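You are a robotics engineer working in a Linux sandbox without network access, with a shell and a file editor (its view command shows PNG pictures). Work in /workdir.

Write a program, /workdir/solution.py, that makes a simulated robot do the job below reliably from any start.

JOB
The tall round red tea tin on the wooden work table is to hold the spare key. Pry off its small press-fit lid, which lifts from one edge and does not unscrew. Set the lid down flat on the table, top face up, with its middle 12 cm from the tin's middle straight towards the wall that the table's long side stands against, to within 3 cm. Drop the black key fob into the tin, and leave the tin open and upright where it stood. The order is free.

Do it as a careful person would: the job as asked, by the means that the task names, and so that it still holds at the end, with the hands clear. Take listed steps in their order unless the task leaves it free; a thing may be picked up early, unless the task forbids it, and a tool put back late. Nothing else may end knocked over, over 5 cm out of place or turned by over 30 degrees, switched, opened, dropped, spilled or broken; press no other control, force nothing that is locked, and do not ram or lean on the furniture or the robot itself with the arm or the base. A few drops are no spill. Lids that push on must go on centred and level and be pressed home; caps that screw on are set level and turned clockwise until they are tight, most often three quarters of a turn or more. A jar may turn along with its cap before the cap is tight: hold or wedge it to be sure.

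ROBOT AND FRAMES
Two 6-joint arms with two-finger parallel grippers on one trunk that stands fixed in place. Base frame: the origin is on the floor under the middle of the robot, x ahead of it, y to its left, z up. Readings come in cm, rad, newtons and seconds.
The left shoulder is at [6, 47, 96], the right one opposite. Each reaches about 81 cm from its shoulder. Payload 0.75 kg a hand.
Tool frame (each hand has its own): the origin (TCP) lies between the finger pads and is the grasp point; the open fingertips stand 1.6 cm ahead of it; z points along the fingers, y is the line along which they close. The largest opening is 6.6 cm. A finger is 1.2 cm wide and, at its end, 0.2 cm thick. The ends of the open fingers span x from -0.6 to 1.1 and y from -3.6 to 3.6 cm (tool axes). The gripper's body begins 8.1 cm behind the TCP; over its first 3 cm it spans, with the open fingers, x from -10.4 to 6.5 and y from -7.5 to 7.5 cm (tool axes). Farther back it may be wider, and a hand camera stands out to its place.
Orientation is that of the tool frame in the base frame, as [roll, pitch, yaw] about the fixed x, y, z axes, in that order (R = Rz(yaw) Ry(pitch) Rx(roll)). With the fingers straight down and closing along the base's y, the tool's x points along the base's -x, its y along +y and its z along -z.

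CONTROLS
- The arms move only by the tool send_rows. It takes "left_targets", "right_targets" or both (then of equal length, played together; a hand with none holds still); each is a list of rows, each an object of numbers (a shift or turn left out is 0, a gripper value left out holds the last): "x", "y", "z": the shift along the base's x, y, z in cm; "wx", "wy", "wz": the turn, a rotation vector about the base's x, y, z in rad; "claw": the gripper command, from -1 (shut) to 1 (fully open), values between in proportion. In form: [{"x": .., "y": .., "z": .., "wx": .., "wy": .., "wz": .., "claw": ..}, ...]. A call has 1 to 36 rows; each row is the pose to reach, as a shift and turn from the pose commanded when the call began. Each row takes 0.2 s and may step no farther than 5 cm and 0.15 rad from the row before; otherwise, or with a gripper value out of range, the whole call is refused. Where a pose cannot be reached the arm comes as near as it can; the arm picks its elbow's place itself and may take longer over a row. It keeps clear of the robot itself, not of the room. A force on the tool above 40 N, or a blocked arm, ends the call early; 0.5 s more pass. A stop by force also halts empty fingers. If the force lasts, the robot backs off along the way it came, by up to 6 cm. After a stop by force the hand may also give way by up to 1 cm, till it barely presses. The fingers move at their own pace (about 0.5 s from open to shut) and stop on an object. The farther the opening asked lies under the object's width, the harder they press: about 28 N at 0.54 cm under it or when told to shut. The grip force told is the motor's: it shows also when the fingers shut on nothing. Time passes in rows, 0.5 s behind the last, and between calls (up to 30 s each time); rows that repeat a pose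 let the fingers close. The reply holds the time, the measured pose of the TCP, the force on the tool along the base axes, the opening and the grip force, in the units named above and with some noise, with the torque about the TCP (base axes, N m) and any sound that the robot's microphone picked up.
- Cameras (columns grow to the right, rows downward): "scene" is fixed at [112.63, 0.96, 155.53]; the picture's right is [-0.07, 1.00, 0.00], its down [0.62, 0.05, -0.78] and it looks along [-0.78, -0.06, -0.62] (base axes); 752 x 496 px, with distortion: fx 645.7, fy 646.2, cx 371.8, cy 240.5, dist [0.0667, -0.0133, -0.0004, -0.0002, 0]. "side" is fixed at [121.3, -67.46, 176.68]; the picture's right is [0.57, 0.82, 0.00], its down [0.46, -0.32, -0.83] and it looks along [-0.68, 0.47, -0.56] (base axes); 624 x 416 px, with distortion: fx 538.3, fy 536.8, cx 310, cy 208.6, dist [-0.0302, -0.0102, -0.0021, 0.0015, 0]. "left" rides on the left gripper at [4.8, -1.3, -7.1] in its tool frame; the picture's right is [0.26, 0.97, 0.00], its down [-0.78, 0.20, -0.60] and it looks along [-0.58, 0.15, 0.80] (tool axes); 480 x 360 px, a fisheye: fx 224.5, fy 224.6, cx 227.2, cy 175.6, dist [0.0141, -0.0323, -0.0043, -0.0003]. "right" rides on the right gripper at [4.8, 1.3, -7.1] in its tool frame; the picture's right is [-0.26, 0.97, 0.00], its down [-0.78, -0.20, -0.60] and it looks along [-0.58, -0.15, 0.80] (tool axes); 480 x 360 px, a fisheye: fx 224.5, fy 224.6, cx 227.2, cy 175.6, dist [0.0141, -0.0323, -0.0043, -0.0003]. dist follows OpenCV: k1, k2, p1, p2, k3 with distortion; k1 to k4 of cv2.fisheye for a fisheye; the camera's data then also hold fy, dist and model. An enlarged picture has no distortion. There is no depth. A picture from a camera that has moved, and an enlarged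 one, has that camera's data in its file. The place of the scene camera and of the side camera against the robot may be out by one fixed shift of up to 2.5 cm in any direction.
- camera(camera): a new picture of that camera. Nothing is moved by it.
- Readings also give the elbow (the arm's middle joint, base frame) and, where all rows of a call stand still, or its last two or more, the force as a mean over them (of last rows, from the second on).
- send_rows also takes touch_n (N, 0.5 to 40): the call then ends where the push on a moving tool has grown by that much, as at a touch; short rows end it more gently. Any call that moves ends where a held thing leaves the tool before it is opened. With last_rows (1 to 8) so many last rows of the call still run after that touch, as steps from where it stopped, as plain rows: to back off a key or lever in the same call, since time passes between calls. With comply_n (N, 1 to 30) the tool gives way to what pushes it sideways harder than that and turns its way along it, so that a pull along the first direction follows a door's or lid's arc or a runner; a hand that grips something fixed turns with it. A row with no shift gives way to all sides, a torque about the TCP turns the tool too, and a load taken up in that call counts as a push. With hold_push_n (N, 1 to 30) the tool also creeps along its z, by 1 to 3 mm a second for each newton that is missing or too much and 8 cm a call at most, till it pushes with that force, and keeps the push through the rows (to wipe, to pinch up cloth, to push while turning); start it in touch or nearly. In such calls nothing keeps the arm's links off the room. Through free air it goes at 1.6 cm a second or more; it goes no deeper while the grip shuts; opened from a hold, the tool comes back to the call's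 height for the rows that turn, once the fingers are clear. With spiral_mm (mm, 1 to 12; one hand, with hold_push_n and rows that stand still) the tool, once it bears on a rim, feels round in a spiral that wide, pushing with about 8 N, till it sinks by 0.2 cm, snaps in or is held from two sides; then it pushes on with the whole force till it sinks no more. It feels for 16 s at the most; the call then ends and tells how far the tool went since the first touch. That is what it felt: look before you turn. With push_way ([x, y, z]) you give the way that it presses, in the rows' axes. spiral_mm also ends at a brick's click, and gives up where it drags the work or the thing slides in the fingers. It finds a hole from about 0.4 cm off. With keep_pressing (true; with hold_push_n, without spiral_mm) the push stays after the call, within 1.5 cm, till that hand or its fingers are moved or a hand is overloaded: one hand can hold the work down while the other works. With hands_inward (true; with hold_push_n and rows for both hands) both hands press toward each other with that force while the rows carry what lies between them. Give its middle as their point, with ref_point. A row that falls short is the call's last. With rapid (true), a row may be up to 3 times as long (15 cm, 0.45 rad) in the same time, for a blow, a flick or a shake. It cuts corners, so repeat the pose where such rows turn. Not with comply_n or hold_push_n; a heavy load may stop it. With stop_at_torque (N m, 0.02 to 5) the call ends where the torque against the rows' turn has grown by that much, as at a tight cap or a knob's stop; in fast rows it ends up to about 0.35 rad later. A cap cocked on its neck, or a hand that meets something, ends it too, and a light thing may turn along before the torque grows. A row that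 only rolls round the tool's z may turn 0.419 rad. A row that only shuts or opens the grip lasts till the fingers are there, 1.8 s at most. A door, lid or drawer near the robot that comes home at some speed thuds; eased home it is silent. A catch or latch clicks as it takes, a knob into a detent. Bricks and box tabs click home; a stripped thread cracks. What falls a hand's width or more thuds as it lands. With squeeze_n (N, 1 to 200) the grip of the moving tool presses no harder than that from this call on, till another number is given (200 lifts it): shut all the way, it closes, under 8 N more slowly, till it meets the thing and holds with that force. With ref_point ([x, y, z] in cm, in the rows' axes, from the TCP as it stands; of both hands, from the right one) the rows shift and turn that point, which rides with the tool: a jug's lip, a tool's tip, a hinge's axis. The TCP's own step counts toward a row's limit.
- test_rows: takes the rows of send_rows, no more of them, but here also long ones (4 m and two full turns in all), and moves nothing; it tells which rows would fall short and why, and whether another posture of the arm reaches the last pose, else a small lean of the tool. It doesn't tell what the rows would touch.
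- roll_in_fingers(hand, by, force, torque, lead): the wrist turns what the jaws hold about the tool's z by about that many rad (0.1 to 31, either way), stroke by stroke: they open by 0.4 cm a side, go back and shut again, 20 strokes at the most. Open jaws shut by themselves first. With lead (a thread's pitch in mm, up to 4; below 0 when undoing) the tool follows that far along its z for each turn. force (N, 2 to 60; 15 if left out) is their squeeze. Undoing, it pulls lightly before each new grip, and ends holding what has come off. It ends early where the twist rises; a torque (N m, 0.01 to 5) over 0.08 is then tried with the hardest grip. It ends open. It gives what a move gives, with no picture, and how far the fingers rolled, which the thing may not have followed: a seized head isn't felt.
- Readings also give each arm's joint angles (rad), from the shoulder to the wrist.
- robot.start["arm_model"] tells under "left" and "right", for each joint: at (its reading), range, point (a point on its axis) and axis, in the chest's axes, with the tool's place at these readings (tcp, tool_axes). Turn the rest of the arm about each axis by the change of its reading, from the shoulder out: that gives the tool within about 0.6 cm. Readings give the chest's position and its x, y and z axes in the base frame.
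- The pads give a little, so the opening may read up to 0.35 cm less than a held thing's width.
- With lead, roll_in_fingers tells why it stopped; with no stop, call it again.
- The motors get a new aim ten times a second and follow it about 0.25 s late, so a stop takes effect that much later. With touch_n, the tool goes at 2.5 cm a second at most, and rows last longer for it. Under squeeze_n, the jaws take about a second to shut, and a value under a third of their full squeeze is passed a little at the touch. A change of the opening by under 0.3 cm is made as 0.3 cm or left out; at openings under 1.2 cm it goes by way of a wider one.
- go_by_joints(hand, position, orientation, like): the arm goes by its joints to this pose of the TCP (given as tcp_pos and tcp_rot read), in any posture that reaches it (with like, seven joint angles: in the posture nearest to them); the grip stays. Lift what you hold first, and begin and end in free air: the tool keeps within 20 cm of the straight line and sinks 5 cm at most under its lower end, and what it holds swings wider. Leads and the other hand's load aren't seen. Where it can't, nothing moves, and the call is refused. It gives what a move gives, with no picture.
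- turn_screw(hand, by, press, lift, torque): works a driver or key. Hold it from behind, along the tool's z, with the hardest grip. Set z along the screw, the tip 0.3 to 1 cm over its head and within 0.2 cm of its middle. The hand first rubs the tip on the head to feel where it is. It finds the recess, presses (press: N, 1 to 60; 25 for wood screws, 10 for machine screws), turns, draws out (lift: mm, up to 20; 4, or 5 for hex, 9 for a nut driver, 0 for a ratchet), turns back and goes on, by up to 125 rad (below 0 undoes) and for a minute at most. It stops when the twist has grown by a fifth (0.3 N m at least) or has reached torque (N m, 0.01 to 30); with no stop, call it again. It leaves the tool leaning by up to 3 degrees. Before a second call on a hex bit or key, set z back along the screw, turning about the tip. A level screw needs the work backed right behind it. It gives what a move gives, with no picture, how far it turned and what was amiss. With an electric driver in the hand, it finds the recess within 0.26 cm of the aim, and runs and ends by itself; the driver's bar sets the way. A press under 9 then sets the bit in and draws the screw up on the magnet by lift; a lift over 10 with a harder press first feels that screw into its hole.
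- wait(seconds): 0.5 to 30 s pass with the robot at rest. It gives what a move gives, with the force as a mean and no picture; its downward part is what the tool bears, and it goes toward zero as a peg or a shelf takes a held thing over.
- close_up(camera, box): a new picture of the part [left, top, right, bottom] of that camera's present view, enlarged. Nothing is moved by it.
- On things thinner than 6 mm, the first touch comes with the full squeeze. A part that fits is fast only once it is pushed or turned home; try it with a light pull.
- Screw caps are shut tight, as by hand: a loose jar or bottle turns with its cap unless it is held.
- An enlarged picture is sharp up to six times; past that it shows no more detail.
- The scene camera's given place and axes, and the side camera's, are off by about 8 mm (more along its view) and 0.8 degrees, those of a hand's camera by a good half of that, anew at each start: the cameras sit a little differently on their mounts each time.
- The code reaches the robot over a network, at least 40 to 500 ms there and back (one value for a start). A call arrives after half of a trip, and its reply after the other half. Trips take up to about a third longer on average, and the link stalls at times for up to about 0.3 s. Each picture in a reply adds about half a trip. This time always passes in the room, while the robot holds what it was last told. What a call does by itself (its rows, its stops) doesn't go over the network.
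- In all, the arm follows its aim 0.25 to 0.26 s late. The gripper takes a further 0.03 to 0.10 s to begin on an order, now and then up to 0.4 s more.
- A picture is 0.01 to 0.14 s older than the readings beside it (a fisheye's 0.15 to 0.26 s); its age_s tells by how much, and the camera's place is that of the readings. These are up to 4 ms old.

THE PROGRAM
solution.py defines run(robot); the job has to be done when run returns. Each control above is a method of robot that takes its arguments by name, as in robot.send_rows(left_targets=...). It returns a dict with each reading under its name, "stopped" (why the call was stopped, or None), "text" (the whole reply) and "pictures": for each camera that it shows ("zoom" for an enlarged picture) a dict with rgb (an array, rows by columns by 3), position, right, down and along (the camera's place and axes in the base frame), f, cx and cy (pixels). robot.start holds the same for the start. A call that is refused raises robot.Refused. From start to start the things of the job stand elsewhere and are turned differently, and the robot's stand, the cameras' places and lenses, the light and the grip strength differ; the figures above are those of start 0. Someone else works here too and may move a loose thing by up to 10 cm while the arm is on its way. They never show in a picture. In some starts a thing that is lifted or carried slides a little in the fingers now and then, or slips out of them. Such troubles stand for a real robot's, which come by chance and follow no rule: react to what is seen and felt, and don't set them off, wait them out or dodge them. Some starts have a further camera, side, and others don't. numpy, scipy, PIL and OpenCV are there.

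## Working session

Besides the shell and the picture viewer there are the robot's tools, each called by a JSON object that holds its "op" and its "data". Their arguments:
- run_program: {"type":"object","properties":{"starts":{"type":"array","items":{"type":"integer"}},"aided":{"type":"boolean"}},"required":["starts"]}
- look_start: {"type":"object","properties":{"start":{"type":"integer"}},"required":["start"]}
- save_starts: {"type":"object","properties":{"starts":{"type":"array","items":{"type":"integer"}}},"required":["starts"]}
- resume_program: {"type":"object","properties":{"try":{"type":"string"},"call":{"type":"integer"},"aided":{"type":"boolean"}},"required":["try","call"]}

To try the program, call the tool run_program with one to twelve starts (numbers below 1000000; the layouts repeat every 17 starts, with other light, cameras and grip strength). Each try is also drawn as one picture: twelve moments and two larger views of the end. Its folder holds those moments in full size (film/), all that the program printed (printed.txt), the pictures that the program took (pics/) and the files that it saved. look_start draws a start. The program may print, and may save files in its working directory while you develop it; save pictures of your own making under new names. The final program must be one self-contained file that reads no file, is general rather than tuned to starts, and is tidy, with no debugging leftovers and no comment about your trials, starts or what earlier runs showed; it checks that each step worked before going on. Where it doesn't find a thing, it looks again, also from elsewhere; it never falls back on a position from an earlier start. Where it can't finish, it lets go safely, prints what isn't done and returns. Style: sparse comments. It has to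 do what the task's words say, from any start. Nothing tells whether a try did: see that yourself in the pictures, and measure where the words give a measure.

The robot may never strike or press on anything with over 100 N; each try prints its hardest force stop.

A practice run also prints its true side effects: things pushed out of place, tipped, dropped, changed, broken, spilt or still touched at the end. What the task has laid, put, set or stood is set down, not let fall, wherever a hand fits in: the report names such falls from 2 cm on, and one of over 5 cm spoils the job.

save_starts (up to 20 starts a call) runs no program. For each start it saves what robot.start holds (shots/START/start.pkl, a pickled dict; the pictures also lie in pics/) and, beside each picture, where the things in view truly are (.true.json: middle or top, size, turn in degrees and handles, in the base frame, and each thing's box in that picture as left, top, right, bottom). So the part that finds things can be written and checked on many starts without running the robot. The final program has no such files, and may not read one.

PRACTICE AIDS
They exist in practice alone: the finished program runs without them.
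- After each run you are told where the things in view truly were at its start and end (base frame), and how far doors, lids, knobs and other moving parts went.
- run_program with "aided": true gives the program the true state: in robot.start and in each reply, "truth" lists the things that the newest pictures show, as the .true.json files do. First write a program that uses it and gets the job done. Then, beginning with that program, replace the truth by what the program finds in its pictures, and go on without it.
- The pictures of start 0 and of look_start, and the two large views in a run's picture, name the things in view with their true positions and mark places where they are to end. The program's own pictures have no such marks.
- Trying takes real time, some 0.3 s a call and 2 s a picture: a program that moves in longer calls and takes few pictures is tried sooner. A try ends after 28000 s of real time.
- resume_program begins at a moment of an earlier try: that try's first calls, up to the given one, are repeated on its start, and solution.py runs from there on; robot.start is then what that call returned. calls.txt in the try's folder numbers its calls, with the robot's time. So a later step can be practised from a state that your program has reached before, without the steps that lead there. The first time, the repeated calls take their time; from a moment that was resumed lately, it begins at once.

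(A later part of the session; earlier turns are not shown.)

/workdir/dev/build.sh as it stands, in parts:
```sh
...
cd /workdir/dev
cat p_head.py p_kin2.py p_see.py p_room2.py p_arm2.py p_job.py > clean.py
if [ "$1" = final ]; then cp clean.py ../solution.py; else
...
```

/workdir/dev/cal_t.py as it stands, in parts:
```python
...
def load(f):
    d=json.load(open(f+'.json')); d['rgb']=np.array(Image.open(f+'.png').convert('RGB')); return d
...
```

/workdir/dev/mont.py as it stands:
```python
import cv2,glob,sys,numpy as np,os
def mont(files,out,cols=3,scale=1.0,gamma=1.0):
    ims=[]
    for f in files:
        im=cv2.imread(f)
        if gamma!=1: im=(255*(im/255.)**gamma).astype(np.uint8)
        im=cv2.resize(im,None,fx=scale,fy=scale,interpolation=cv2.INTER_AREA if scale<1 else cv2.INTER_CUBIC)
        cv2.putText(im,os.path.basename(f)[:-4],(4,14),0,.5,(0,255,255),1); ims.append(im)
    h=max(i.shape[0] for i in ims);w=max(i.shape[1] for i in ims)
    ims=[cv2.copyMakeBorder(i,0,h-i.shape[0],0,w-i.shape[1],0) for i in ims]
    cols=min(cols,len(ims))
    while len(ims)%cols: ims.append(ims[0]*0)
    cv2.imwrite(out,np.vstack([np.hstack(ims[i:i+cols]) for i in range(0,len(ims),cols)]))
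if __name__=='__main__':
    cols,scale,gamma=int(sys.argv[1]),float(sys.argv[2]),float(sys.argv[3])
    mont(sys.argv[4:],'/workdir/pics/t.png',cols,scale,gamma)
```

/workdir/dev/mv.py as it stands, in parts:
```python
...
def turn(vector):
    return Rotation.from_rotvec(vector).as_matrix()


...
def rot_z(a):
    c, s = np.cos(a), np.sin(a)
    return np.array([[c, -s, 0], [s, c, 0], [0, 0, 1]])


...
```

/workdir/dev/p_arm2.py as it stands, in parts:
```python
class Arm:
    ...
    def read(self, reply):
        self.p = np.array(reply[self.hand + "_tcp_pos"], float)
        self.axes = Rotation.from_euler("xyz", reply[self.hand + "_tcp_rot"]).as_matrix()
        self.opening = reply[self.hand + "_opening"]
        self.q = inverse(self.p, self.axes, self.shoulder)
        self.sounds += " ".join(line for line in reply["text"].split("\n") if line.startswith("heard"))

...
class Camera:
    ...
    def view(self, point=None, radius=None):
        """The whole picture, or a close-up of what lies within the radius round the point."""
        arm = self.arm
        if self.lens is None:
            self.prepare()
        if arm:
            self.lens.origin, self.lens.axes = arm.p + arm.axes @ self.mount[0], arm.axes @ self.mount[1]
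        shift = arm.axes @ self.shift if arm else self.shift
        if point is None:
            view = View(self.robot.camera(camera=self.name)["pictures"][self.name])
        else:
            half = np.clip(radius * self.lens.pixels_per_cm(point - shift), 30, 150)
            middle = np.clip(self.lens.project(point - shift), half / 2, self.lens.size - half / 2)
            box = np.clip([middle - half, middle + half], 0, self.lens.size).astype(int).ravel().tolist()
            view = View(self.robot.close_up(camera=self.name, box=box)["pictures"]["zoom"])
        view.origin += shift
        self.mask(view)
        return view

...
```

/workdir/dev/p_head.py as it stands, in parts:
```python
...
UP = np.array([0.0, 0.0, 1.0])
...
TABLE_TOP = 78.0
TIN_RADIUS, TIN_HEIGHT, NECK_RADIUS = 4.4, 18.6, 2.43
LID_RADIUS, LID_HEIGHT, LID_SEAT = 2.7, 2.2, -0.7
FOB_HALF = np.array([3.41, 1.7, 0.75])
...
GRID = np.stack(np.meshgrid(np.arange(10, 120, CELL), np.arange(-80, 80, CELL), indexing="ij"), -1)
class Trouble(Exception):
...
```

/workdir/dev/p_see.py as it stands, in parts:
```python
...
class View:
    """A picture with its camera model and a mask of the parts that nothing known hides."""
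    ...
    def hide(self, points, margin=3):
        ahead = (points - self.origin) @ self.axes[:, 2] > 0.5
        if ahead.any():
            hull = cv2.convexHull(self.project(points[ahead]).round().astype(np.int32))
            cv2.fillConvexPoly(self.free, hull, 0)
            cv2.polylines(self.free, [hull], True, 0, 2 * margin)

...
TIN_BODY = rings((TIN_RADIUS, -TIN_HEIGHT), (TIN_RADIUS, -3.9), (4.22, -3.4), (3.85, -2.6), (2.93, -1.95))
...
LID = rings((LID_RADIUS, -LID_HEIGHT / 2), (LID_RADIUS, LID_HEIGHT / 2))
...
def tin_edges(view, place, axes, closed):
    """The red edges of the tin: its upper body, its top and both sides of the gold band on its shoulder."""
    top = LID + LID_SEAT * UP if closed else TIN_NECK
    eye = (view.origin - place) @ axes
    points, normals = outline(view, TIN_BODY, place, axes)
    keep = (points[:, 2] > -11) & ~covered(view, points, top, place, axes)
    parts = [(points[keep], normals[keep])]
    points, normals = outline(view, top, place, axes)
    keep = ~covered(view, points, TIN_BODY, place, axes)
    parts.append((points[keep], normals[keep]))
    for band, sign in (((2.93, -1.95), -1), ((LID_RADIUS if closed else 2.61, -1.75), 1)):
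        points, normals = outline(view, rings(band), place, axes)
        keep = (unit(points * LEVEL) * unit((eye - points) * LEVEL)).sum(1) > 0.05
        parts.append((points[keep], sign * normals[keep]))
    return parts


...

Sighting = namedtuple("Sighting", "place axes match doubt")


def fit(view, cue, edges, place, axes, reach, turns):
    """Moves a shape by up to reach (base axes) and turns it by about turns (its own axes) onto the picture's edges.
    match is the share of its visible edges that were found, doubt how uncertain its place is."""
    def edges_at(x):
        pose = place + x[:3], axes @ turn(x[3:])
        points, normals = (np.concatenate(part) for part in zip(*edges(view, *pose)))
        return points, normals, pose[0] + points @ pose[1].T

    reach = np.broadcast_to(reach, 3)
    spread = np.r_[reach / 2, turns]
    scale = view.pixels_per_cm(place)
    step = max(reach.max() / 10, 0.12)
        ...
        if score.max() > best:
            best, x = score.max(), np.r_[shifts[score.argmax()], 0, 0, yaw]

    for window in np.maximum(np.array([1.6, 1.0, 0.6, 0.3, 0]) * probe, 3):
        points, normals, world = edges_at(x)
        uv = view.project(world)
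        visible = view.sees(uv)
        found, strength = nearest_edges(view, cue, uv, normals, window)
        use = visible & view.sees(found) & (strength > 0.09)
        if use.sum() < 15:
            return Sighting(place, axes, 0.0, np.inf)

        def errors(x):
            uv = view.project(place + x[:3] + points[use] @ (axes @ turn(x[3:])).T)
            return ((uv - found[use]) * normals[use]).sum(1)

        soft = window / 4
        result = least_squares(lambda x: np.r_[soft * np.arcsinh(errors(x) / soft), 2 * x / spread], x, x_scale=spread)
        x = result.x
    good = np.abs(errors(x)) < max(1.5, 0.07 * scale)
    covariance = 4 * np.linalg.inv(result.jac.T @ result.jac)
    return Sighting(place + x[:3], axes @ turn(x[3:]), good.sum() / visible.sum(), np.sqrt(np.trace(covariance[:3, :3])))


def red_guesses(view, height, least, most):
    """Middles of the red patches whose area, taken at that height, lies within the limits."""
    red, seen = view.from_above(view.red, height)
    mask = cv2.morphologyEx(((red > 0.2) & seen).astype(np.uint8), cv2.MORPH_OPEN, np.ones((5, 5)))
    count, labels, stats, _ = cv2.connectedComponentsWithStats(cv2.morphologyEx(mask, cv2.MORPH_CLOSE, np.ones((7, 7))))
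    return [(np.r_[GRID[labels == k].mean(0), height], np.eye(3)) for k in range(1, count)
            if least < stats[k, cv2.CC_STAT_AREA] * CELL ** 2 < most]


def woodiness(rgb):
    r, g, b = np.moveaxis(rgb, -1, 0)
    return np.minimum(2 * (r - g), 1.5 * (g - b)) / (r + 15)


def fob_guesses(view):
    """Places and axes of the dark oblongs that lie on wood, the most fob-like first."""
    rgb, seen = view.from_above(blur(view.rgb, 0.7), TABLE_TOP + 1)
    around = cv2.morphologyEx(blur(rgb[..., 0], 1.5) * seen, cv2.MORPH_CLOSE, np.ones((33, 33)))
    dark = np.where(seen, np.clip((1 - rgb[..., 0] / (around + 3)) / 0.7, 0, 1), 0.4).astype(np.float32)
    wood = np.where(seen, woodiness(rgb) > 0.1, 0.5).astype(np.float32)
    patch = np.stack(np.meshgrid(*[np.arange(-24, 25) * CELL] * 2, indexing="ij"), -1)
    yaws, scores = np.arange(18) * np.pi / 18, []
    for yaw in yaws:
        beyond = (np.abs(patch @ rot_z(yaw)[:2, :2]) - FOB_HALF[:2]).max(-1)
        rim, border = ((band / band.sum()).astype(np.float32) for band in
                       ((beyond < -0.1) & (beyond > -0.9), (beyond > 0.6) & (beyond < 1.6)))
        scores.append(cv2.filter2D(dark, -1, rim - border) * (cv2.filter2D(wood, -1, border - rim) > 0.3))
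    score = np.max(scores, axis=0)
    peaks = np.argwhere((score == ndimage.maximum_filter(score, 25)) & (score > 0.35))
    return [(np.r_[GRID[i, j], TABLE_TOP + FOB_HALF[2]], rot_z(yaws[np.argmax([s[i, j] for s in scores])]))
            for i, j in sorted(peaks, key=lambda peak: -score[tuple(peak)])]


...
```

```bash
cd /workdir; grep -v "  rows" runs/010_start2/log.txt | cut -c1-200 | sed 's/close_up//; s/camera//g' | grep -v "  pic" ; grep -A22 " pry" runs/010_start2/log.txt | grep -v "  pic"| cut -c1-220
```

```text
   1    2.4 survey
   4    2.4   fit tin_edges [39.35 12.38 96.71] moved [ 0.61 -0.4   0.11] up [0.01 0.   1.  ] x [ 1.   -0.   -0.01] m 1.00 d 0.12
   8    2.4   fit finger_edges [ 29.3   47.39 116.6 ] moved [-0.74  0.41  0.63] up [-0.01 -0.   -1.  ] x [-1.   -0.    0.01] m 1.00 d 0.04
  10    2.4   fit finger_edges [ 29.96 -46.92 115.93] moved [-0.09  0.12  0.09] up [-0.01 -0.   -1.  ] x [-1.    0.    0.01] m 1.00 d 0.04
  12    2.4   fit fob_edges [32.95 -2.92 78.58] moved [-0.3   0.33 -0.17] up [-0.01  0.01  1.  ] x [-0.99  0.14 -0.01] m 0.97 d 0.28
  12    2.4 survey -> tin [39.35 12.38 96.71] lid None goal [39.36 24.38 79.1 ] fob [32.95 -2.92 78.58] wall (array([0., 1., 0.]), np.float64(59.05021046652127))
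  12    2.4 open_tin
  12    2.4 plan_lid
  12    2.4 plan_lid -> ('left', array([-2.09,  0.5 ,  0.  ]), (np.float64(-2.356194490192345),)) 0.6s
  12    2.4 take
  15   13.1   fit tin_edges [41.81 11.88 97.33] moved [ 2.46 -0.5   0.61] up [0.01 0.05 1.  ] x [ 1.   -0.   -0.01] m 1.00 d 0.05
  18   15.8   fit tin_edges [42.02 12.13 97.42] moved [0.21 0.25 0.09] up [0.01 0.05 1.  ] x [ 1.   -0.   -0.01] m 0.96 d 0.02
  22   18.8   fit tin_edges [42.07 12.29 97.35] moved [ 0.05  0.16 -0.06] up [0.01 0.05 1.  ] x [ 1.   -0.   -0.01] m 0.91 d 0.02
  23   20.5 pry
  46   42.5 lay_lid
  61   65.5 survey
  63   65.5   fit tin_edges [40.54 11.65 96.72] moved [-0.36 -1.2   0.12] up [0.01 0.   1.  ] x [ 1.   -0.   -0.01] m 1.00 d 0.13
  64   65.5   fit lid_edges [40.2  25.49 78.91] moved [ 0.08 -0.01 -0.19] up [0.   0.01 1.  ] x [ 1. -0. -0.] m 0.93 d 0.19
  65   65.5   fit fob_edges [34.48 -2.28 78.58] moved [-0.27  0.22 -0.17] up [-0.01  0.01  1.  ] x [-0.99  0.14 -0.01] m 0.97 d 0.28
  65   65.5 survey -> tin [42.07 12.29 96.72] lid [40.2  25.49 78.91] goal [42.08 24.29 79.1 ] fob [34.48 -2.28 78.58] wall (array([0., 1., 0.]), np.float64(59.05021046652127))
  65   65.5 drop_fob
  65   65.5 plan_fob
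  65   65.5 plan_fob -> ('left', array([3.14, 0.4 , 0.  ]), ()) 0.4s
  65   65.5 take
  68   77.2   fit fob_edges [35.9  -2.45 77.5 ] moved [ 1.43 -0.17 -1.08] up [0.05 0.01 1.  ] x [-0.99  0.14  0.05] m 1.00 d 0.12
  70   79.7   fit fob_edges [36.35 -2.68 78.23] moved [ 0.45 -0.23  0.73] up [0.06 0.01 1.  ] x [-0.99  0.14  0.06] m 1.00 d 0.04
  72   80.9   fit fob_edges [36.22 -2.68 78.48] moved [-0.13  0.    0.25] up [0.05 0.01 1.  ] x [-0.99  0.14  0.05] m 1.00 d 0.04
  75   83.3   fit fob_edges [36.33 -2.68 78.65] moved [ 0.1  -0.01  0.17] up [0.06 0.03 1.  ] x [-0.99  0.14  0.05] m 0.99 d 0.06
  80   87.0   fit fob_edges [36.33 -2.68 78.65] moved [ 0. -0.  0.] up [0.06 0.03 1.  ] x [-0.99  0.14  0.05] m 0.91 d 0.04
  83   90.2   fit fob_edges [36.33 -2.89 82.39] moved [ 0. -0.  0.] up [0.06 0.02 1.  ] x [ 0.99 -0.14 -0.06] m 0.63 d 0.05
  86  100.1   fit fob_edges [ 41.89  12.31 104.72] moved [ 0.07  0.02 -0.36] up [-0.26  0.96 -0.01] x [ 0.   -0.01 -1.  ] m 0.92 d 0.03
  86  100.1   fit tin_edges [44.19 12.26 97.92] moved [ 2.12 -0.03  1.2 ] up [-0.07  0.02  1.  ] x [1.   0.   0.07] m 0.99 d 0.38
  89  102.4   fit fob_edges [ 44.22  12.32 104.79] moved [-0.04 -0.04  0.09] up [-0.25  0.97 -0.02] x [ 0.   -0.02 -1.  ] m 0.94 d 0.03
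  89  102.4   fit tin_edges [44.3  11.85 97.22] moved [ 0.11 -0.41 -0.71] up [-0.02  0.06  1.  ] x [ 1.   -0.    0.02] m 0.98 d 0.20
  95  106.8   fit fob_edges [ 44.26  11.91 104.78] moved [0. 0. 0.] up [-0.25  0.97 -0.02] x [ 0.01 -0.02 -1.  ] m 0.93 d 0.03
  95  106.8   fit tin_edges [44.22 11.87 97.18] moved [-0.08  0.01 -0.04] up [-0.01  0.05  1.  ] x [ 1.   -0.    0.01] m 0.95 d 0.13
  99  109.8   fit fob_edges [ 44.28  12.03 104.03] moved [0. 0. 0.] up [-0.25  0.97 -0.02] x [ 0.01 -0.02 -1.  ] m 0.92 d 0.03
  99  109.8   fit tin_edges [44.38 11.85 97.09] moved [ 0.16 -0.02 -0.09] up [-0.    0.06  1.  ] x [ 1. -0.  0.] m 0.96 d 0.22
 103  113.0   fit fob_edges [ 44.32  11.94 101.03] moved [ 0. -0.  0.] up [-0.25  0.97 -0.02] x [ 0.   -0.02 -1.  ] m 0.83 d 0.03
 103  113.0   fit tin_edges [44.31 12.02 96.94] moved [-0.07  0.17 -0.15] up [-0.    0.07  1.  ] x [ 1. -0.  0.] m 0.97 d 0.08
 109  125.9 survey
 111  125.9   fit tin_edges [42.07 12.29 96.72] moved [-0.37 -1.23  0.12] up [0.01 0.   1.  ] x [ 1.   -0.   -0.01] m 1.00 d 0.12
 112  125.9   fit lid_edges [42.44 25.21 78.91] moved [ 0.07 -0.02 -0.19] up [0.   0.01 1.  ] x [ 1. -0. -0.] m 0.94 d 0.19
 113  125.9   fit fob_edges [ 35.86 -18.19  78.77] moved [0.36 0.06 0.02] up [ 0.01 -0.    1.  ] x [ 1.    0.   -0.01] m 0.31 d 0.30
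 114  125.9   fit fob_edges [ 39.16 -18.2   78.79] moved [-5.34  0.55  0.04] up [ 0. -0.  1.] x [ 1.  0. -0.] m 0.27 d 0.30
 116  125.9   fit fob_edges [52.    4.94 78.75] moved [-1.25 -2.56  0.  ] up [0. 0. 1.] x [-0.97  0.22  0.  ] m 0.68 d 0.44
 117  125.9   fit fob_edges [105.17  31.31  78.72] moved [-0.33 -0.44 -0.03] up [ 0.01 -0.    1.  ] x [0.07 1.   0.  ] m 0.17 d 0.39
 118  125.9   fit fob_edges [20.63  3.76 78.75] moved [ 0.38  5.26 -0.  ] up [ 0. -0.  1.] x [-0.01  1.    0.  ] m 0.26 d 0.30
 119  125.9   fit fob_edges [54.99 62.86 78.74] moved [-3.01  2.36 -0.01] up [ 0. -0.  1.] x [-0.95  0.32  0.  ] m 0.10 d 0.32
 119  125.9 survey -> tin [44.31 12.02 96.72] lid [42.44 25.21 78.91] goal [44.32 24.02 79.1 ] fob None wall (array([0., 1., 0.]), np.float64(59.05021046652127))
 119  125.9 move_lid
 119  125.9 plan_lid
 119  125.9 plan_lid -> ('left', array([-1.83,  0.5 ,  0.  ]), (np.float64(-1.832595714594046),)) 0.4s
 119  125.9 take
 122  138.4   fit lid_edges [42.1  23.86 79.79] moved [-0.34 -1.35  0.88] up [-0.01  0.04  1.  ] x [1.   0.   0.01] m 0.89 d 0.07
 124  140.2   fit lid_edges [41.98 24.2  79.54] moved [-0.12  0.33 -0.25] up [-0.01  0.04  1.  ] x [1.   0.   0.01] m 0.81 d 0.02
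 126  141.6   fit lid_edges [41.95 24.36 79.35] moved [-0.03  0.17 -0.19] up [-0.01  0.04  1.  ] x [1.   0.   0.01] m 0.84 d 0.02
 128  144.7 lay_lid
 142  163.4 survey
 144  163.4   fit tin_edges [44.34 11.99 96.77] moved [-0.62 -1.2   0.17] up [0.01 0.   1.  ] x [ 1.   -0.   -0.01] m 1.00 d 0.12
 145  163.4   fit lid_edges [44.6  24.96 78.89] moved [ 0.08 -0.03 -0.21] up [0.   0.01 1.  ] x [ 1. -0. -0.] m 0.93 d 0.19
 146  163.4   fit fob_edges [ 35.85 -18.19  78.76] moved [0.35 0.06 0.01] up [ 0.01 -0.    1.  ] x [ 1.    0.   -0.01] m 0.31 d 0.30
 147  163.4   fit fob_edges [ 39.15 -18.2   78.79] moved [-5.1   0.55  0.04] up [ 0. -0.  1.] x [ 1.  0. -0.] m 0.27 d 0.30
 149  163.4   fit fob_edges [52.    4.9  78.75] moved [-1.25 -2.6   0.  ] up [0. 0. 1.] x [-0.97  0.24  0.  ] m 0.74 d 0.41
 149  163.4 survey -> tin [44.34 11.99 96.77] lid [44.6  24.96 78.89] goal [44.35 23.99 79.1 ] fob [52.    4.9  78.75] wall (array([0., 1., 0.]), np.float64(59.05021046652127))
 149  163.4 drop_fob
 149  163.4 plan_fob
 149  163.4 plan_fob -> None 0.0s
 149  163.4 drop_fob TROUBLE neither arm can take the fob to the tin
 149  163.4 survey
 151  163.4   fit tin_edges [44.34 12.   96.77] moved [-0.61 -1.17  0.17] up [0.01 0.   1.  ] x [ 1.   -0.   -0.01] m 1.00 d 0.12
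 152  163.4   fit lid_edges [44.6  24.96 78.9 ] moved [ 0.08 -0.03 -0.2 ] up [0.   0.01 1.  ] x [ 1. -0. -0.] m 0.92 d 0.19
 153  163.4   fit fob_edges [ 35.86 -18.19  78.76] moved [0.36 0.06 0.01] up [ 0.01 -0.    1.  ] x [ 1.    0.   -0.01] m 0.31 d 0.30
 154  163.4   fit fob_edges [ 39.16 -18.2   78.79] moved [-5.09  0.55  0.04] up [ 0. -0.  1.] x [ 1.  0. -0.] m 0.27 d 0.30
 156  163.4   fit fob_edges [51.98  4.93 78.75] moved [-1.27 -2.57  0.  ] up [0. 0. 1.] x [-0.97  0.23  0.  ] m 0.66 d 0.44
 157  163.4   fit fob_edges [106.32  32.56  78.72] moved [-0.18  0.56 -0.03] up [ 0.02 -0.    1.  ] x [-0.71  0.71  0.02] m 0.30 d 0.39
 158  163.4   fit fob_edges [20.66 -1.33 78.76] moved [0.41 0.17 0.01] up [ 0. -0.  1.] x [-0.01  1.    0.  ] m 0.27 d 0.30
 159  163.4   fit fob_edges [45.75 13.25 78.75] moved [0. 0. 0.] up [0. 0. 1.] x [-0.94  0.34  0.  ] m 0.00 d inf
 159  163.4 survey -> tin [44.34 12.   96.77] lid [44.6  24.96 78.9 ] goal [44.35 24.   79.1 ] fob None wall (array([0., 1., 0.]), np.float64(59.05021046652127))
  23   20.5 pry
  24   21.4   rows l 2 [-0.22  0.03 -1.07]  -> [42.14 12.15 97.77] [3.12 0.56 1.05] F [16. -7. 17.] o 5.27  T[42.0, 12.1, 87.3] y-180 t1 L[41.9, 12.0, 95.9] y-179 t1 F[34.8, -3.0, 78.7] y172 t0
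  25   22.3   rows l 1 [-0.1   0.06  1.46]  -> [41.92 12.26 97.78] [3.08 0.56 1.02] F [16. -8.  9.] o 5.27  T[41.9, 12.1, 87.4] y-180 t1 L[41.7, 12.1, 96.0] y-180 t1 F[34.8, -3.0, 78.7] y172 t0
  26   23.2   rows l 1 [-0.06  0.04  0.11]  -> [41.77 12.33 97.7 ] [3.04 0.55 1.01] F [15. -7.  8.] o 5.3  T[41.8, 12.1, 87.4] y-180 t2 L[41.6, 12.2, 96.0] y-179 t2 F[34.8, -3.0, 78.7] y172 t0
  27   24.0   rows l 1 [-0.06  0.04  0.1 ]  -> [41.68 12.32 97.69] [2.99 0.55 0.98] F [14. -8.  7.] o 5.33  T[41.9, 12.0, 87.5] y-180 t2 L[41.5, 12.1, 96.0] y-179 t2 F[34.8, -3.0, 78.7] y172 t0
  28   24.8   rows l 1 [-0.06  0.04  0.1 ]  -> [41.46 12.41 97.69] [2.96 0.55 0.97] F [13. -8.  8.] o 5.33  T[41.8, 12.1, 87.5] y-179 t4 L[41.3, 12.2, 96.1] y-179 t4 F[34.8, -3.0, 78.7] y172 t0
  29   25.6   rows l 1 [-0.06  0.04  0.09]  -> [41.44 12.4  97.62] [2.9  0.54 0.94] F [13. -8.  6.] o 5.39  T[41.9, 12.0, 87.6] y-179 t4 L[41.3, 12.1, 96.2] y-178 t4 F[34.8, -3.0, 78.7] y172 t0
  30   27.0   rows l 4 [ 0.92 -0.2  -0.69]  -> [42.3  12.22 97.75] [3.1  0.54 1.  ] F [-17.  10.   0.] o 5.39  T[41.5, 12.8, 87.7] y180 t6 L[42.1, 12.1, 96.2] y-180 t6 F[34.8, -3.0, 78.7] y172 t0
  31   28.1   rows l 3 [-0.21  0.05 -1.38]  -> [42.2  11.97 97.74] [3.1  0.56 1.01] F [10. -4. 19.] o 5.36  T[41.5, 12.6, 87.7] y-179 t7 L[42.0, 11.8, 96.2] y-179 t6 F[34.8, -3.0, 78.7] y172 t0
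  32   28.9   rows l 1 [ 0.25 -0.07  0.48]  -> [42.25 12.08 97.59] [-3.14  0.55  1.03] F [-18.  10.   2.] o 5.3  T[41.5, 12.7, 87.7] y-178 t6 L[42.1, 12.0, 96.2] y-177 t6 F[34.8, -3.0, 78.7] y172 t0
  33   29.7   rows l 1 [ 0.05 -0.03  0.1 ]  -> [42.46 12.04 97.55] [-3.08  0.55  1.05] F [-17.  10.   1.] o 5.21  T[41.6, 12.7, 87.7] y-177 t6 L[42.3, 12.0, 96.2] y-176 t6 F[34.8, -3.0, 78.7] y172 t0
  34   30.4   rows l 1 [ 0.05 -0.02  0.09]  -> [42.63 12.06 97.6 ] [-3.05  0.55  1.07] F [-16.   9.   0.] o 5.21  T[41.6, 12.8, 87.8] y-177 t8 L[42.5, 12.1, 96.3] y-176 t8 F[34.8, -3.0, 78.7] y172 t0
  35   31.2   rows l 1 [ 0.05 -0.03  0.09]  -> [42.71 12.07 97.66] [-2.99  0.54  1.1 ] F [-17.  11.  -1.] o 5.21  T[41.2, 12.9, 87.9] y-176 t10 L[42.5, 12.1, 96.3] y-175 t10 F[34.8, -3.0, 78.7] y172 t0
  36   32.0   rows l 1 [ 0.05 -0.03  0.09]  -> [42.69 12.08 97.68] [-2.94  0.54  1.12] F [-19.  11.   0.] o 5.21  T[40.9, 13.2, 88.0] y-176 t13 L[42.5, 12.1, 96.4] y-175 t13 F[34.8, -3.0, 78.7] y172 t0
  37   33.3   rows l 4 [-0.82  0.25  1.15]  -> [42.1  12.3  97.41] [-3.12  0.54  1.07] F [ 18. -10.   4.] o 5.21  T[41.5, 12.6, 87.5] y-175 t4 L[42.0, 12.3, 96.1] y-174 t4 F[34.8, -3.0, 78.7] y172 t0
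  38   34.7   rows l 4 [ 0.01 -0.   -2.65]  -> [41.95 12.07 97.38] [-3.14  0.56  1.07] F [ 9. -4. 19.] o 5.21  T[41.4, 12.4, 87.5] y-174 t3 L[41.7, 12.0, 96.1] y-173 t3 F[34.8, -3.0, 78.7] y172 t0
  39   35.5   rows l 1 [-0.07  0.05  1.46]  -> [41.89 12.13 97.24] [3.09 0.56 1.04] F [13. -7.  9.] o 5.21  T[41.7, 12.2, 87.4] y-175 t1 L[41.7, 12.1, 96.0] y-174 t1 F[34.8, -3.0, 78.7] y172 t0
  40   36.3   rows l 1 [-0.04  0.03  0.11]  -> [41.82 12.22 97.2 ] [3.06 0.55 1.03] F [14. -7. 10.] o 5.21  T[41.8, 12.2, 87.3] y-175 t1 L[41.7, 12.2, 95.9] y-173 t1 F[34.8, -3.0, 78.7] y172 t0
  41   37.0   rows l 1 [-0.04  0.03  0.11]  -> [41.73 12.22 97.33] [3.01 0.55 1.01] F [12. -6.  9.] o 5.21  T[42.0, 12.0, 87.5] y-174 t3 L[41.6, 12.1, 96.1] y-173 t3 F[34.8, -3.0, 78.7] y172 t0
  42   37.8   rows l 1 [-0.04  0.03  0.1 ]  -> [41.7  12.26 97.44] [2.96 0.55 0.98] F [14. -7.  9.] o 5.21  T[42.3, 11.8, 87.6] y-174 t6 L[41.5, 12.1, 96.2] y-173 t6 F[34.8, -3.0, 78.7] y172 t0
  43   38.6   rows l 1 [-0.05  0.03  0.1 ]  -> [41.8  12.3  97.56] [2.88 0.54 0.94] F [15. -9.  8.] o 5.21  heard: pop T[42.5, 11.8, 87.6] y-174 t5 L[41.7, 12.1, 96.4] y-174 t9 F[34.8, -3.0, 78.7] y172 t0
  44   40.3   rows l 6 [ 0.17 -0.06  2.52]  -> [41.88 12.41 98.56] [2.9  0.53 0.93] F [-2.  1. -9.] o 5.21  T[42.6, 11.8, 87.6] y-174 t5 L[41.8, 12.3, 97.3] y-174 t9 F[34.8, -3.0, 78.7] y172 t0
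  45   41.7   rows l 4 [ 0.45 -0.1   0.19]  -> [ 42.08  12.26 100.39] [-3.14  0.55  1.05] F [-17.  10.  -6.] o 5.21  
```

View /workdir/runs/010_start2/film.png

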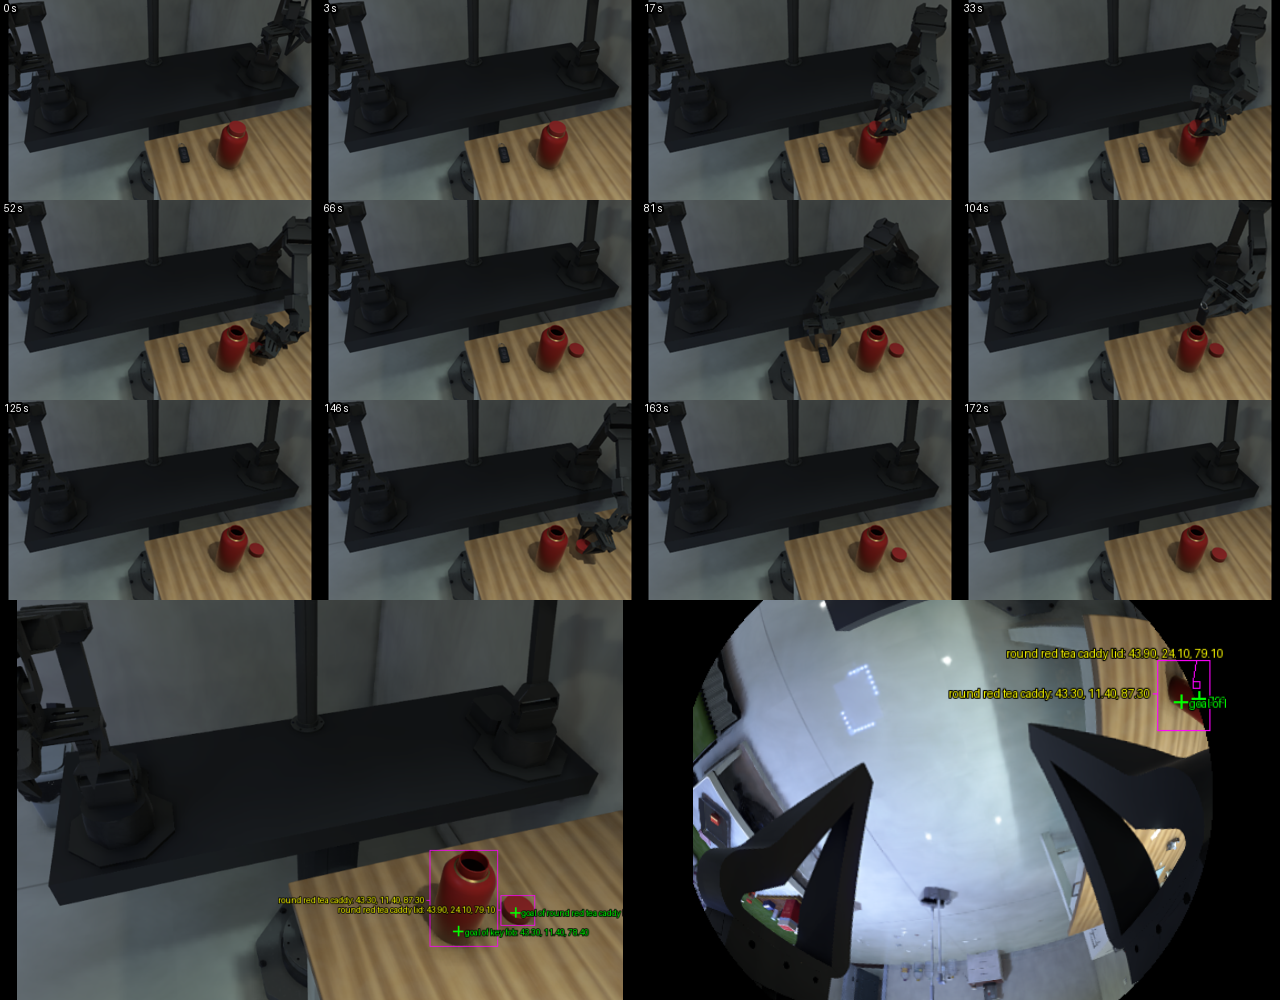

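```bash
cd /workdir; python3 dev/mont.py 4 0.62 1.0 runs/010_start2/fit149* runs/010_start2/fit083* runs/010_start2/fit086* runs/010_start2/fit089_tin* runs/010_start2/fit103_tin* runs/010_start2/fit022* runs/010_start2/fit126*; grep -A14 "lay_lid" runs/010_start2/log.txt | cut -c1-200 | head -16
```

```text
  46   42.5 lay_lid
  47   46.5   rows l 17 [ -0.57  12.04 -16.41]  -> [41.78 24.48 86.47] [3.13 0.51 0.79] F [ 4. -1.  5.] o 5.21  
  48   47.9   rows l 4 [ 0.27 -0.14 -3.82]  -> [41.98 24.31 82.58] [3.14 0.5  0.78] F [ 4. -0.  5.] o 5.21  
  49   48.6   rows l 1 [-0.01  0.   -0.35]  -> [41.92 24.32 82.16] [-3.14  0.5   0.79] F [-1.  1.  5.] o 5.21  T[43.3, 11.4, 87.3] y-175 t0 L[41.8, 24.5, 81.0] y169 t6 F[34.8, -3.0, 78.7] y172 t0
  50   49.4   rows l 1 [-0.01  0.   -0.35]  -> [41.91 24.35 81.87] [-3.14  0.5   0.78] F [3. 0. 5.] o 5.21  T[43.3, 11.4, 87.3] y-175 t0 L[41.8, 24.5, 80.8] y169 t6 F[34.8, -3.0, 78.7] y172 t0
  51   50.2   rows l 1 [-0.01  0.   -0.35]  -> [41.9  24.39 81.53] [-3.14  0.5   0.78] F [ 3. -1.  5.] o 5.21  T[43.3, 11.4, 87.3] y-175 t0 L[41.7, 24.5, 80.4] y169 t6 F[34.8, -3.0, 78.7] y172 t0
  52   50.9   rows l 1 [-0.01  0.   -0.35]  -> [41.96 24.38 81.1 ] [3.14 0.5  0.78] F [3. 0. 4.] o 5.21  T[43.3, 11.4, 87.3] y-175 t0 L[41.8, 24.5, 80.0] y169 t6 F[34.8, -3.0, 78.7] y172 t0
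  53   51.7   rows l 1 [-0.01  0.   -0.35]  -> [41.93 24.39 80.82] [3.14 0.5  0.78] F [5. 0. 4.] o 5.21  T[43.3, 11.4, 87.3] y-175 t0 L[41.8, 24.5, 79.7] y169 t6 F[34.8, -3.0, 78.7] y172 t0
  54   52.5   rows l 1 [-0.01  0.   -0.35]  -> [41.9  24.41 80.48] [3.14 0.5  0.78] F [ 5. -1.  5.] o 5.21  T[43.3, 11.4, 87.3] y-175 t0 L[41.7, 24.5, 79.4] y169 t6 F[34.8, -3.0, 78.7] y172 t0
  55   53.2   rows l 1 [-0.    0.   -0.35]  -> [41.91 24.4  80.4 ] [3.14 0.5  0.78] F [-1.  2. 10.] o 5.21  T[43.3, 11.4, 87.3] y-175 t0 L[41.7, 24.5, 79.3] y169 t5 F[34.8, -3.0, 78.7] y172 t0
  56   54.0   rows l 1 [-0.01  0.   -0.35]  -> [41.93 24.39 80.39] [3.13 0.5  0.77] F [-4.  5. 14.] o 5.21  T[43.3, 11.4, 87.3] y-175 t0 L[41.8, 24.5, 79.3] y169 t4 F[34.8, -3.0, 78.7] y172 t0
  57   54.8   rows l 1 [ 0.36 -0.18  1.8 ]  -> [41.9  24.38 80.41] [3.14 0.5  0.77] F [ 3.  0. -4.] o 5.21  T[43.3, 11.4, 87.3] y-175 t0 L[41.7, 24.5, 79.3] y169 t4 F[34.8, -3.0, 78.7] y172 t0
  58   56.2   rows l 3 [0 0 0] 1 -> [41.79 24.39 80.47] [3.14 0.5  0.77] F [-3.  1. -4.] o 6.6  
  59   58.0   rows l 6 [0.31 0.02 6.2 ]  -> [42.07 24.31 85.94] [-3.14  0.5   0.78] F [-2.  1. -8.] o 6.6  
  60   64.8   rows l 31 [-12.57  22.92  29.88]  -> [ 30.39  46.82 117.  ] [ 3.11 -0.03  3.12] F [ 2.  0. -6.] o 6.6  
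--
```

View /workdir/pics/t.png

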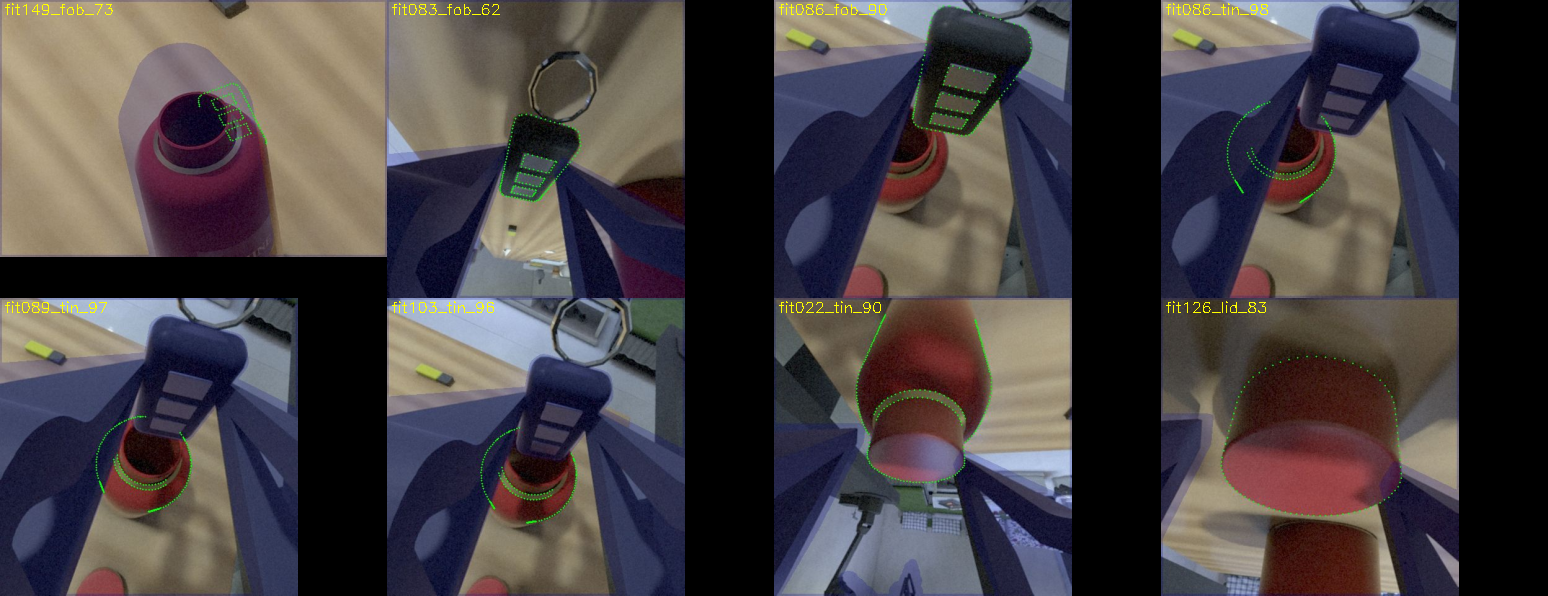

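```bash
cd /workdir/dev; python3 - <<'E'
import re
s=open('p_see.py').read()
s=s.replace('''Sighting = namedtuple("Sighting", "place axes match doubt")


def fit(view, cue, edges, place, axes, reach, turns):
    """Moves a shape by up to reach (base axes) and turns it by about turns (its own axes) onto the picture's edges.
    match is the share of its visible edges that were found, doubt how uncertain its place is."""
    def edges_at(x):
        pose = place + x[:3], axes @ turn(x[3:])
        points, normals = (np.concatenate(part) for part in zip(*edges(view, *pose)))
        return points, normals, pose[0] + points @ pose[1].T

    reach = np.broadcast_to(reach, 3)
    spread = np.r_[reach / 2, turns]
''','''# turns: how far the shape may be turned about its own axes from where it is expected.
Shape = namedtuple("Shape", "name cue edges radius turns")
CLOSED_TIN = Shape("tin", "red", partial(tin_edges, closed=True), 7, (0.06, 0.06, 0.001))
OPEN_TIN = Shape("tin", "red", partial(tin_edges, closed=False), 7, (0.06, 0.06, 0.001))
LOOSE_LID = Shape("lid", "red", lid_edges, 4, (0.06, 0.06, 0.001))
FOB_FACE_UP = Shape("fob", "dark", fob_edges, 5, (0.06, 0.06, 0.1))
FOB_FACE_DOWN = FOB_FACE_UP._replace(edges=partial(fob_edges, buttons=False))

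# shown: share of the edges in view; match: share of these that were found; doubt: uncertainty of the place.
Sighting = namedtuple("Sighting", "shape place axes shown match doubt", defaults=(np.eye(3), 0.0, 0.0, np.inf))


def fit(view, guess, reach, turns=None):
    """Moves a guessed sighting by up to reach (one number, or one for each base axis) onto the picture's edges."""
    shape, place, axes = guess[:3]
    cue, turns, reach = getattr(view, shape.cue), turns or shape.turns, np.broadcast_to(reach, 3)

    def edges_at(x):
        pose = place + x[:3], axes @ turn(x[3:])
        points, normals = (np.concatenate(part) for part in zip(*shape.edges(view, *pose)))
        return points, normals, pose[0] + points @ pose[1].T

    spread = np.r_[reach / 2, turns]
''')
s=s.replace("(strength > 0.09)","(strength > 0.07)").replace("return Sighting(place, axes, 0.0, np.inf)","return Sighting(shape, place, axes)")
s=s.replace('''    return Sighting(place + x[:3], axes @ turn(x[3:]), good.sum() / visible.sum(), np.sqrt(np.trace(covariance[:3, :3])))
''','''    return Sighting(shape, place + x[:3], axes @ turn(x[3:]), visible.mean(), good.sum() / visible.sum(),
                    np.sqrt(np.trace(covariance[:3, :3])))


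def track(view, last, reach, doubt=0.4):
    seen = fit(view, last, reach)
    if seen.match < 0.55 or seen.doubt > doubt:
        raise Trouble(f"the {last.shape.name} is not where it was")
    return seen
''')
s=s.replace('''    for band, sign in (((2.93, -1.95), -1), ((LID_RADIUS if closed else 2.61, -1.75), 1)):
''','''    bands = [((2.93, -1.95), -1)] + ([((LID_RADIUS, -1.75), 1)] if closed else [((2.61, -1.75), 1), ((2.23, 0), -1)])
    for band, sign in bands:
''')
s=s.replace('''"""The red edges of the tin: its upper body, its top and both sides of the gold band on its shoulder."""''','''"""The red edges of the tin: its upper body, its top, the gold band on its shoulder and its mouth."""''')
s=s.replace('''    return [(np.r_[GRID[labels == k].mean(0), height], np.eye(3)) for k in range(1, count)
''','''    return [np.r_[GRID[labels == k].mean(0), height] for k in range(1, count)
''')
s=s.replace('''def red_guesses(''','''def red_patches(''')
s=s.replace('''def woodiness''','''def tin_guesses(view, shape):
    return [Sighting(shape, place + (TIN_HEIGHT - 11) * UP) for place in red_patches(view, TABLE_TOP + 11, 60, 600)]


def lid_guesses(view):
    return [Sighting(LOOSE_LID, place) for place in red_patches(view, TABLE_TOP + LID_HEIGHT / 2, 8, 70)]


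def woodiness''')
s=s.replace('''    """Places and axes of the dark oblongs that lie on wood, the most fob-like first."""''','''    """The dark oblongs that lie on wood, the most fob-like first. Only a clear one may be a fob on its face."""''')
s=s.replace('''    return [(np.r_[GRID[i, j], TABLE_TOP + FOB_HALF[2]], rot_z(yaws[np.argmax([s[i, j] for s in scores])]))
            for i, j in sorted(peaks, key=lambda peak: -score[tuple(peak)])]
''','''    return [Sighting(shape, np.r_[GRID[i, j], TABLE_TOP + FOB_HALF[2]],
                     rot_z(yaws[np.argmax([s[i, j] for s in scores])]), match=score[i, j])
            for i, j in sorted(peaks, key=lambda peak: -score[tuple(peak)])[:6]
            for shape in (FOB_FACE_UP, FOB_FACE_DOWN)[:1 + (score[i, j] > 0.7)]]
''')
open('p_see.py','w').write(s)
E
cat p_head.py p_kin2.py p_see.py > mv.py
cat > t_fob.py <<'E'
from mv import *
import pickle,json,sys,time,glob
tr=[];fa=[]
for st in (map(int,sys.argv[1:]) if len(sys.argv)>1 else range(17)):
    d=pickle.load(open(f'../shots/{st}/start.pkl','rb'))
    T={x['name']:x for x in json.load(open(f'../shots/{st}/pics/000_scene.true.json'))['things']}
    tin=np.r_[T['round red tea caddy']['centre'][:2],96.6]; y=np.radians(T['key fob']['yaw']); fob=np.array(T['key fob']['centre'])-1.25*rot_z(y)[:,0]
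    for c in ('scene','side'):
        if c not in d['pictures']: continue
        v=View(d['pictures'][c]); s=fit(v,Sighting(CLOSED_TIN,tin),[4,4,.5],(.015,.015,.001)); v.hide(s.place+np.r_[TIN_BODY,LID+LID_SEAT*UP])
        got=0
        for g in fob_guesses(v):
            if g.shape is FOB_FACE_DOWN: continue
            a=fit(v,g,[1.5,1.5,.5],(.015,.015,.1)); b=fit(v,g._replace(shape=FOB_FACE_DOWN),[1.5,1.5,.5],(.015,.015,.1))
            ok=np.linalg.norm(g.place-fob)<4.5; got+=ok
            (tr if ok else fa).append((round(float(g.match),2),round(a.match,2),round(b.match,2),round(a.shown,2),st,c,*np.round(g.place[:2])))
        if not got: print('missed',st,c)
f=lambda L:print('\n'.join(' '.join(map(str,x)) for x in L),'\n')
f(sorted(tr)[:5]); f(sorted(tr,key=lambda x:x[1])[:5]); print('false'); f(sorted(fa)[-6:]); f(sorted(fa,key=lambda x:x[1])[-6:]); f(sorted(fa,key=lambda x:x[2])[-6:])
E
python3 t_fob.py
```

```text
0.46 0.49 0.58 1.0 9 side 26.0 0.0
0.53 1.0 1.0 1.0 9 scene 26.0 -0.0
0.72 0.77 0.71 1.0 10 scene 42.0 -17.0
0.72 0.86 1.0 1.0 3 side 37.0 6.0
0.73 0.49 1.0 1.0 4 side 38.0 2.0 

0.77 0.41 1.0 1.0 0 side 44.0 3.0
0.81 0.41 1.0 1.0 6 scene 30.0 10.0
0.81 0.41 1.0 1.0 7 side 30.0 10.0
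0.8 0.42 1.0 1.0 0 scene 46.0 4.0
0.81 0.43 1.0 1.0 5 side 47.0 -2.0 

false
0.62 0.36 0.66 1.0 13 scene 86.0 6.0
0.63 0.29 0.59 1.0 13 scene 102.0 8.0
0.64 0.38 0.9 1.0 3 side 58.0 33.0
0.67 0.27 0.66 1.0 11 side 114.0 46.0
0.68 0.33 0.67 1.0 9 scene 68.0 34.0
0.71 0.28 0.72 1.0 9 scene 70.0 44.0 

0.5 0.43 0.78 1.0 9 scene 78.0 34.0
0.37 0.44 0.61 1.0 16 side 64.0 -35.0
0.46 0.47 1.0 0.95 1 side 62.0 42.0
0.42 0.47 0.94 1.0 6 side 111.0 29.0
0.45 0.47 0.94 1.0 11 scene 67.0 52.0
0.52 0.54 0.77 0.56 10 side 120.0 -36.0 

0.58 0.38 0.94 1.0 2 side 59.0 43.0
0.51 0.38 0.94 1.0 3 side 61.0 60.0
0.42 0.47 0.94 1.0 6 side 111.0 29.0
0.45 0.47 0.94 1.0 11 scene 67.0 52.0
0.58 0.42 0.97 1.0 6 side 62.0 41.0
0.46 0.47 1.0 0.95 1 side 62.0 42.0 
```

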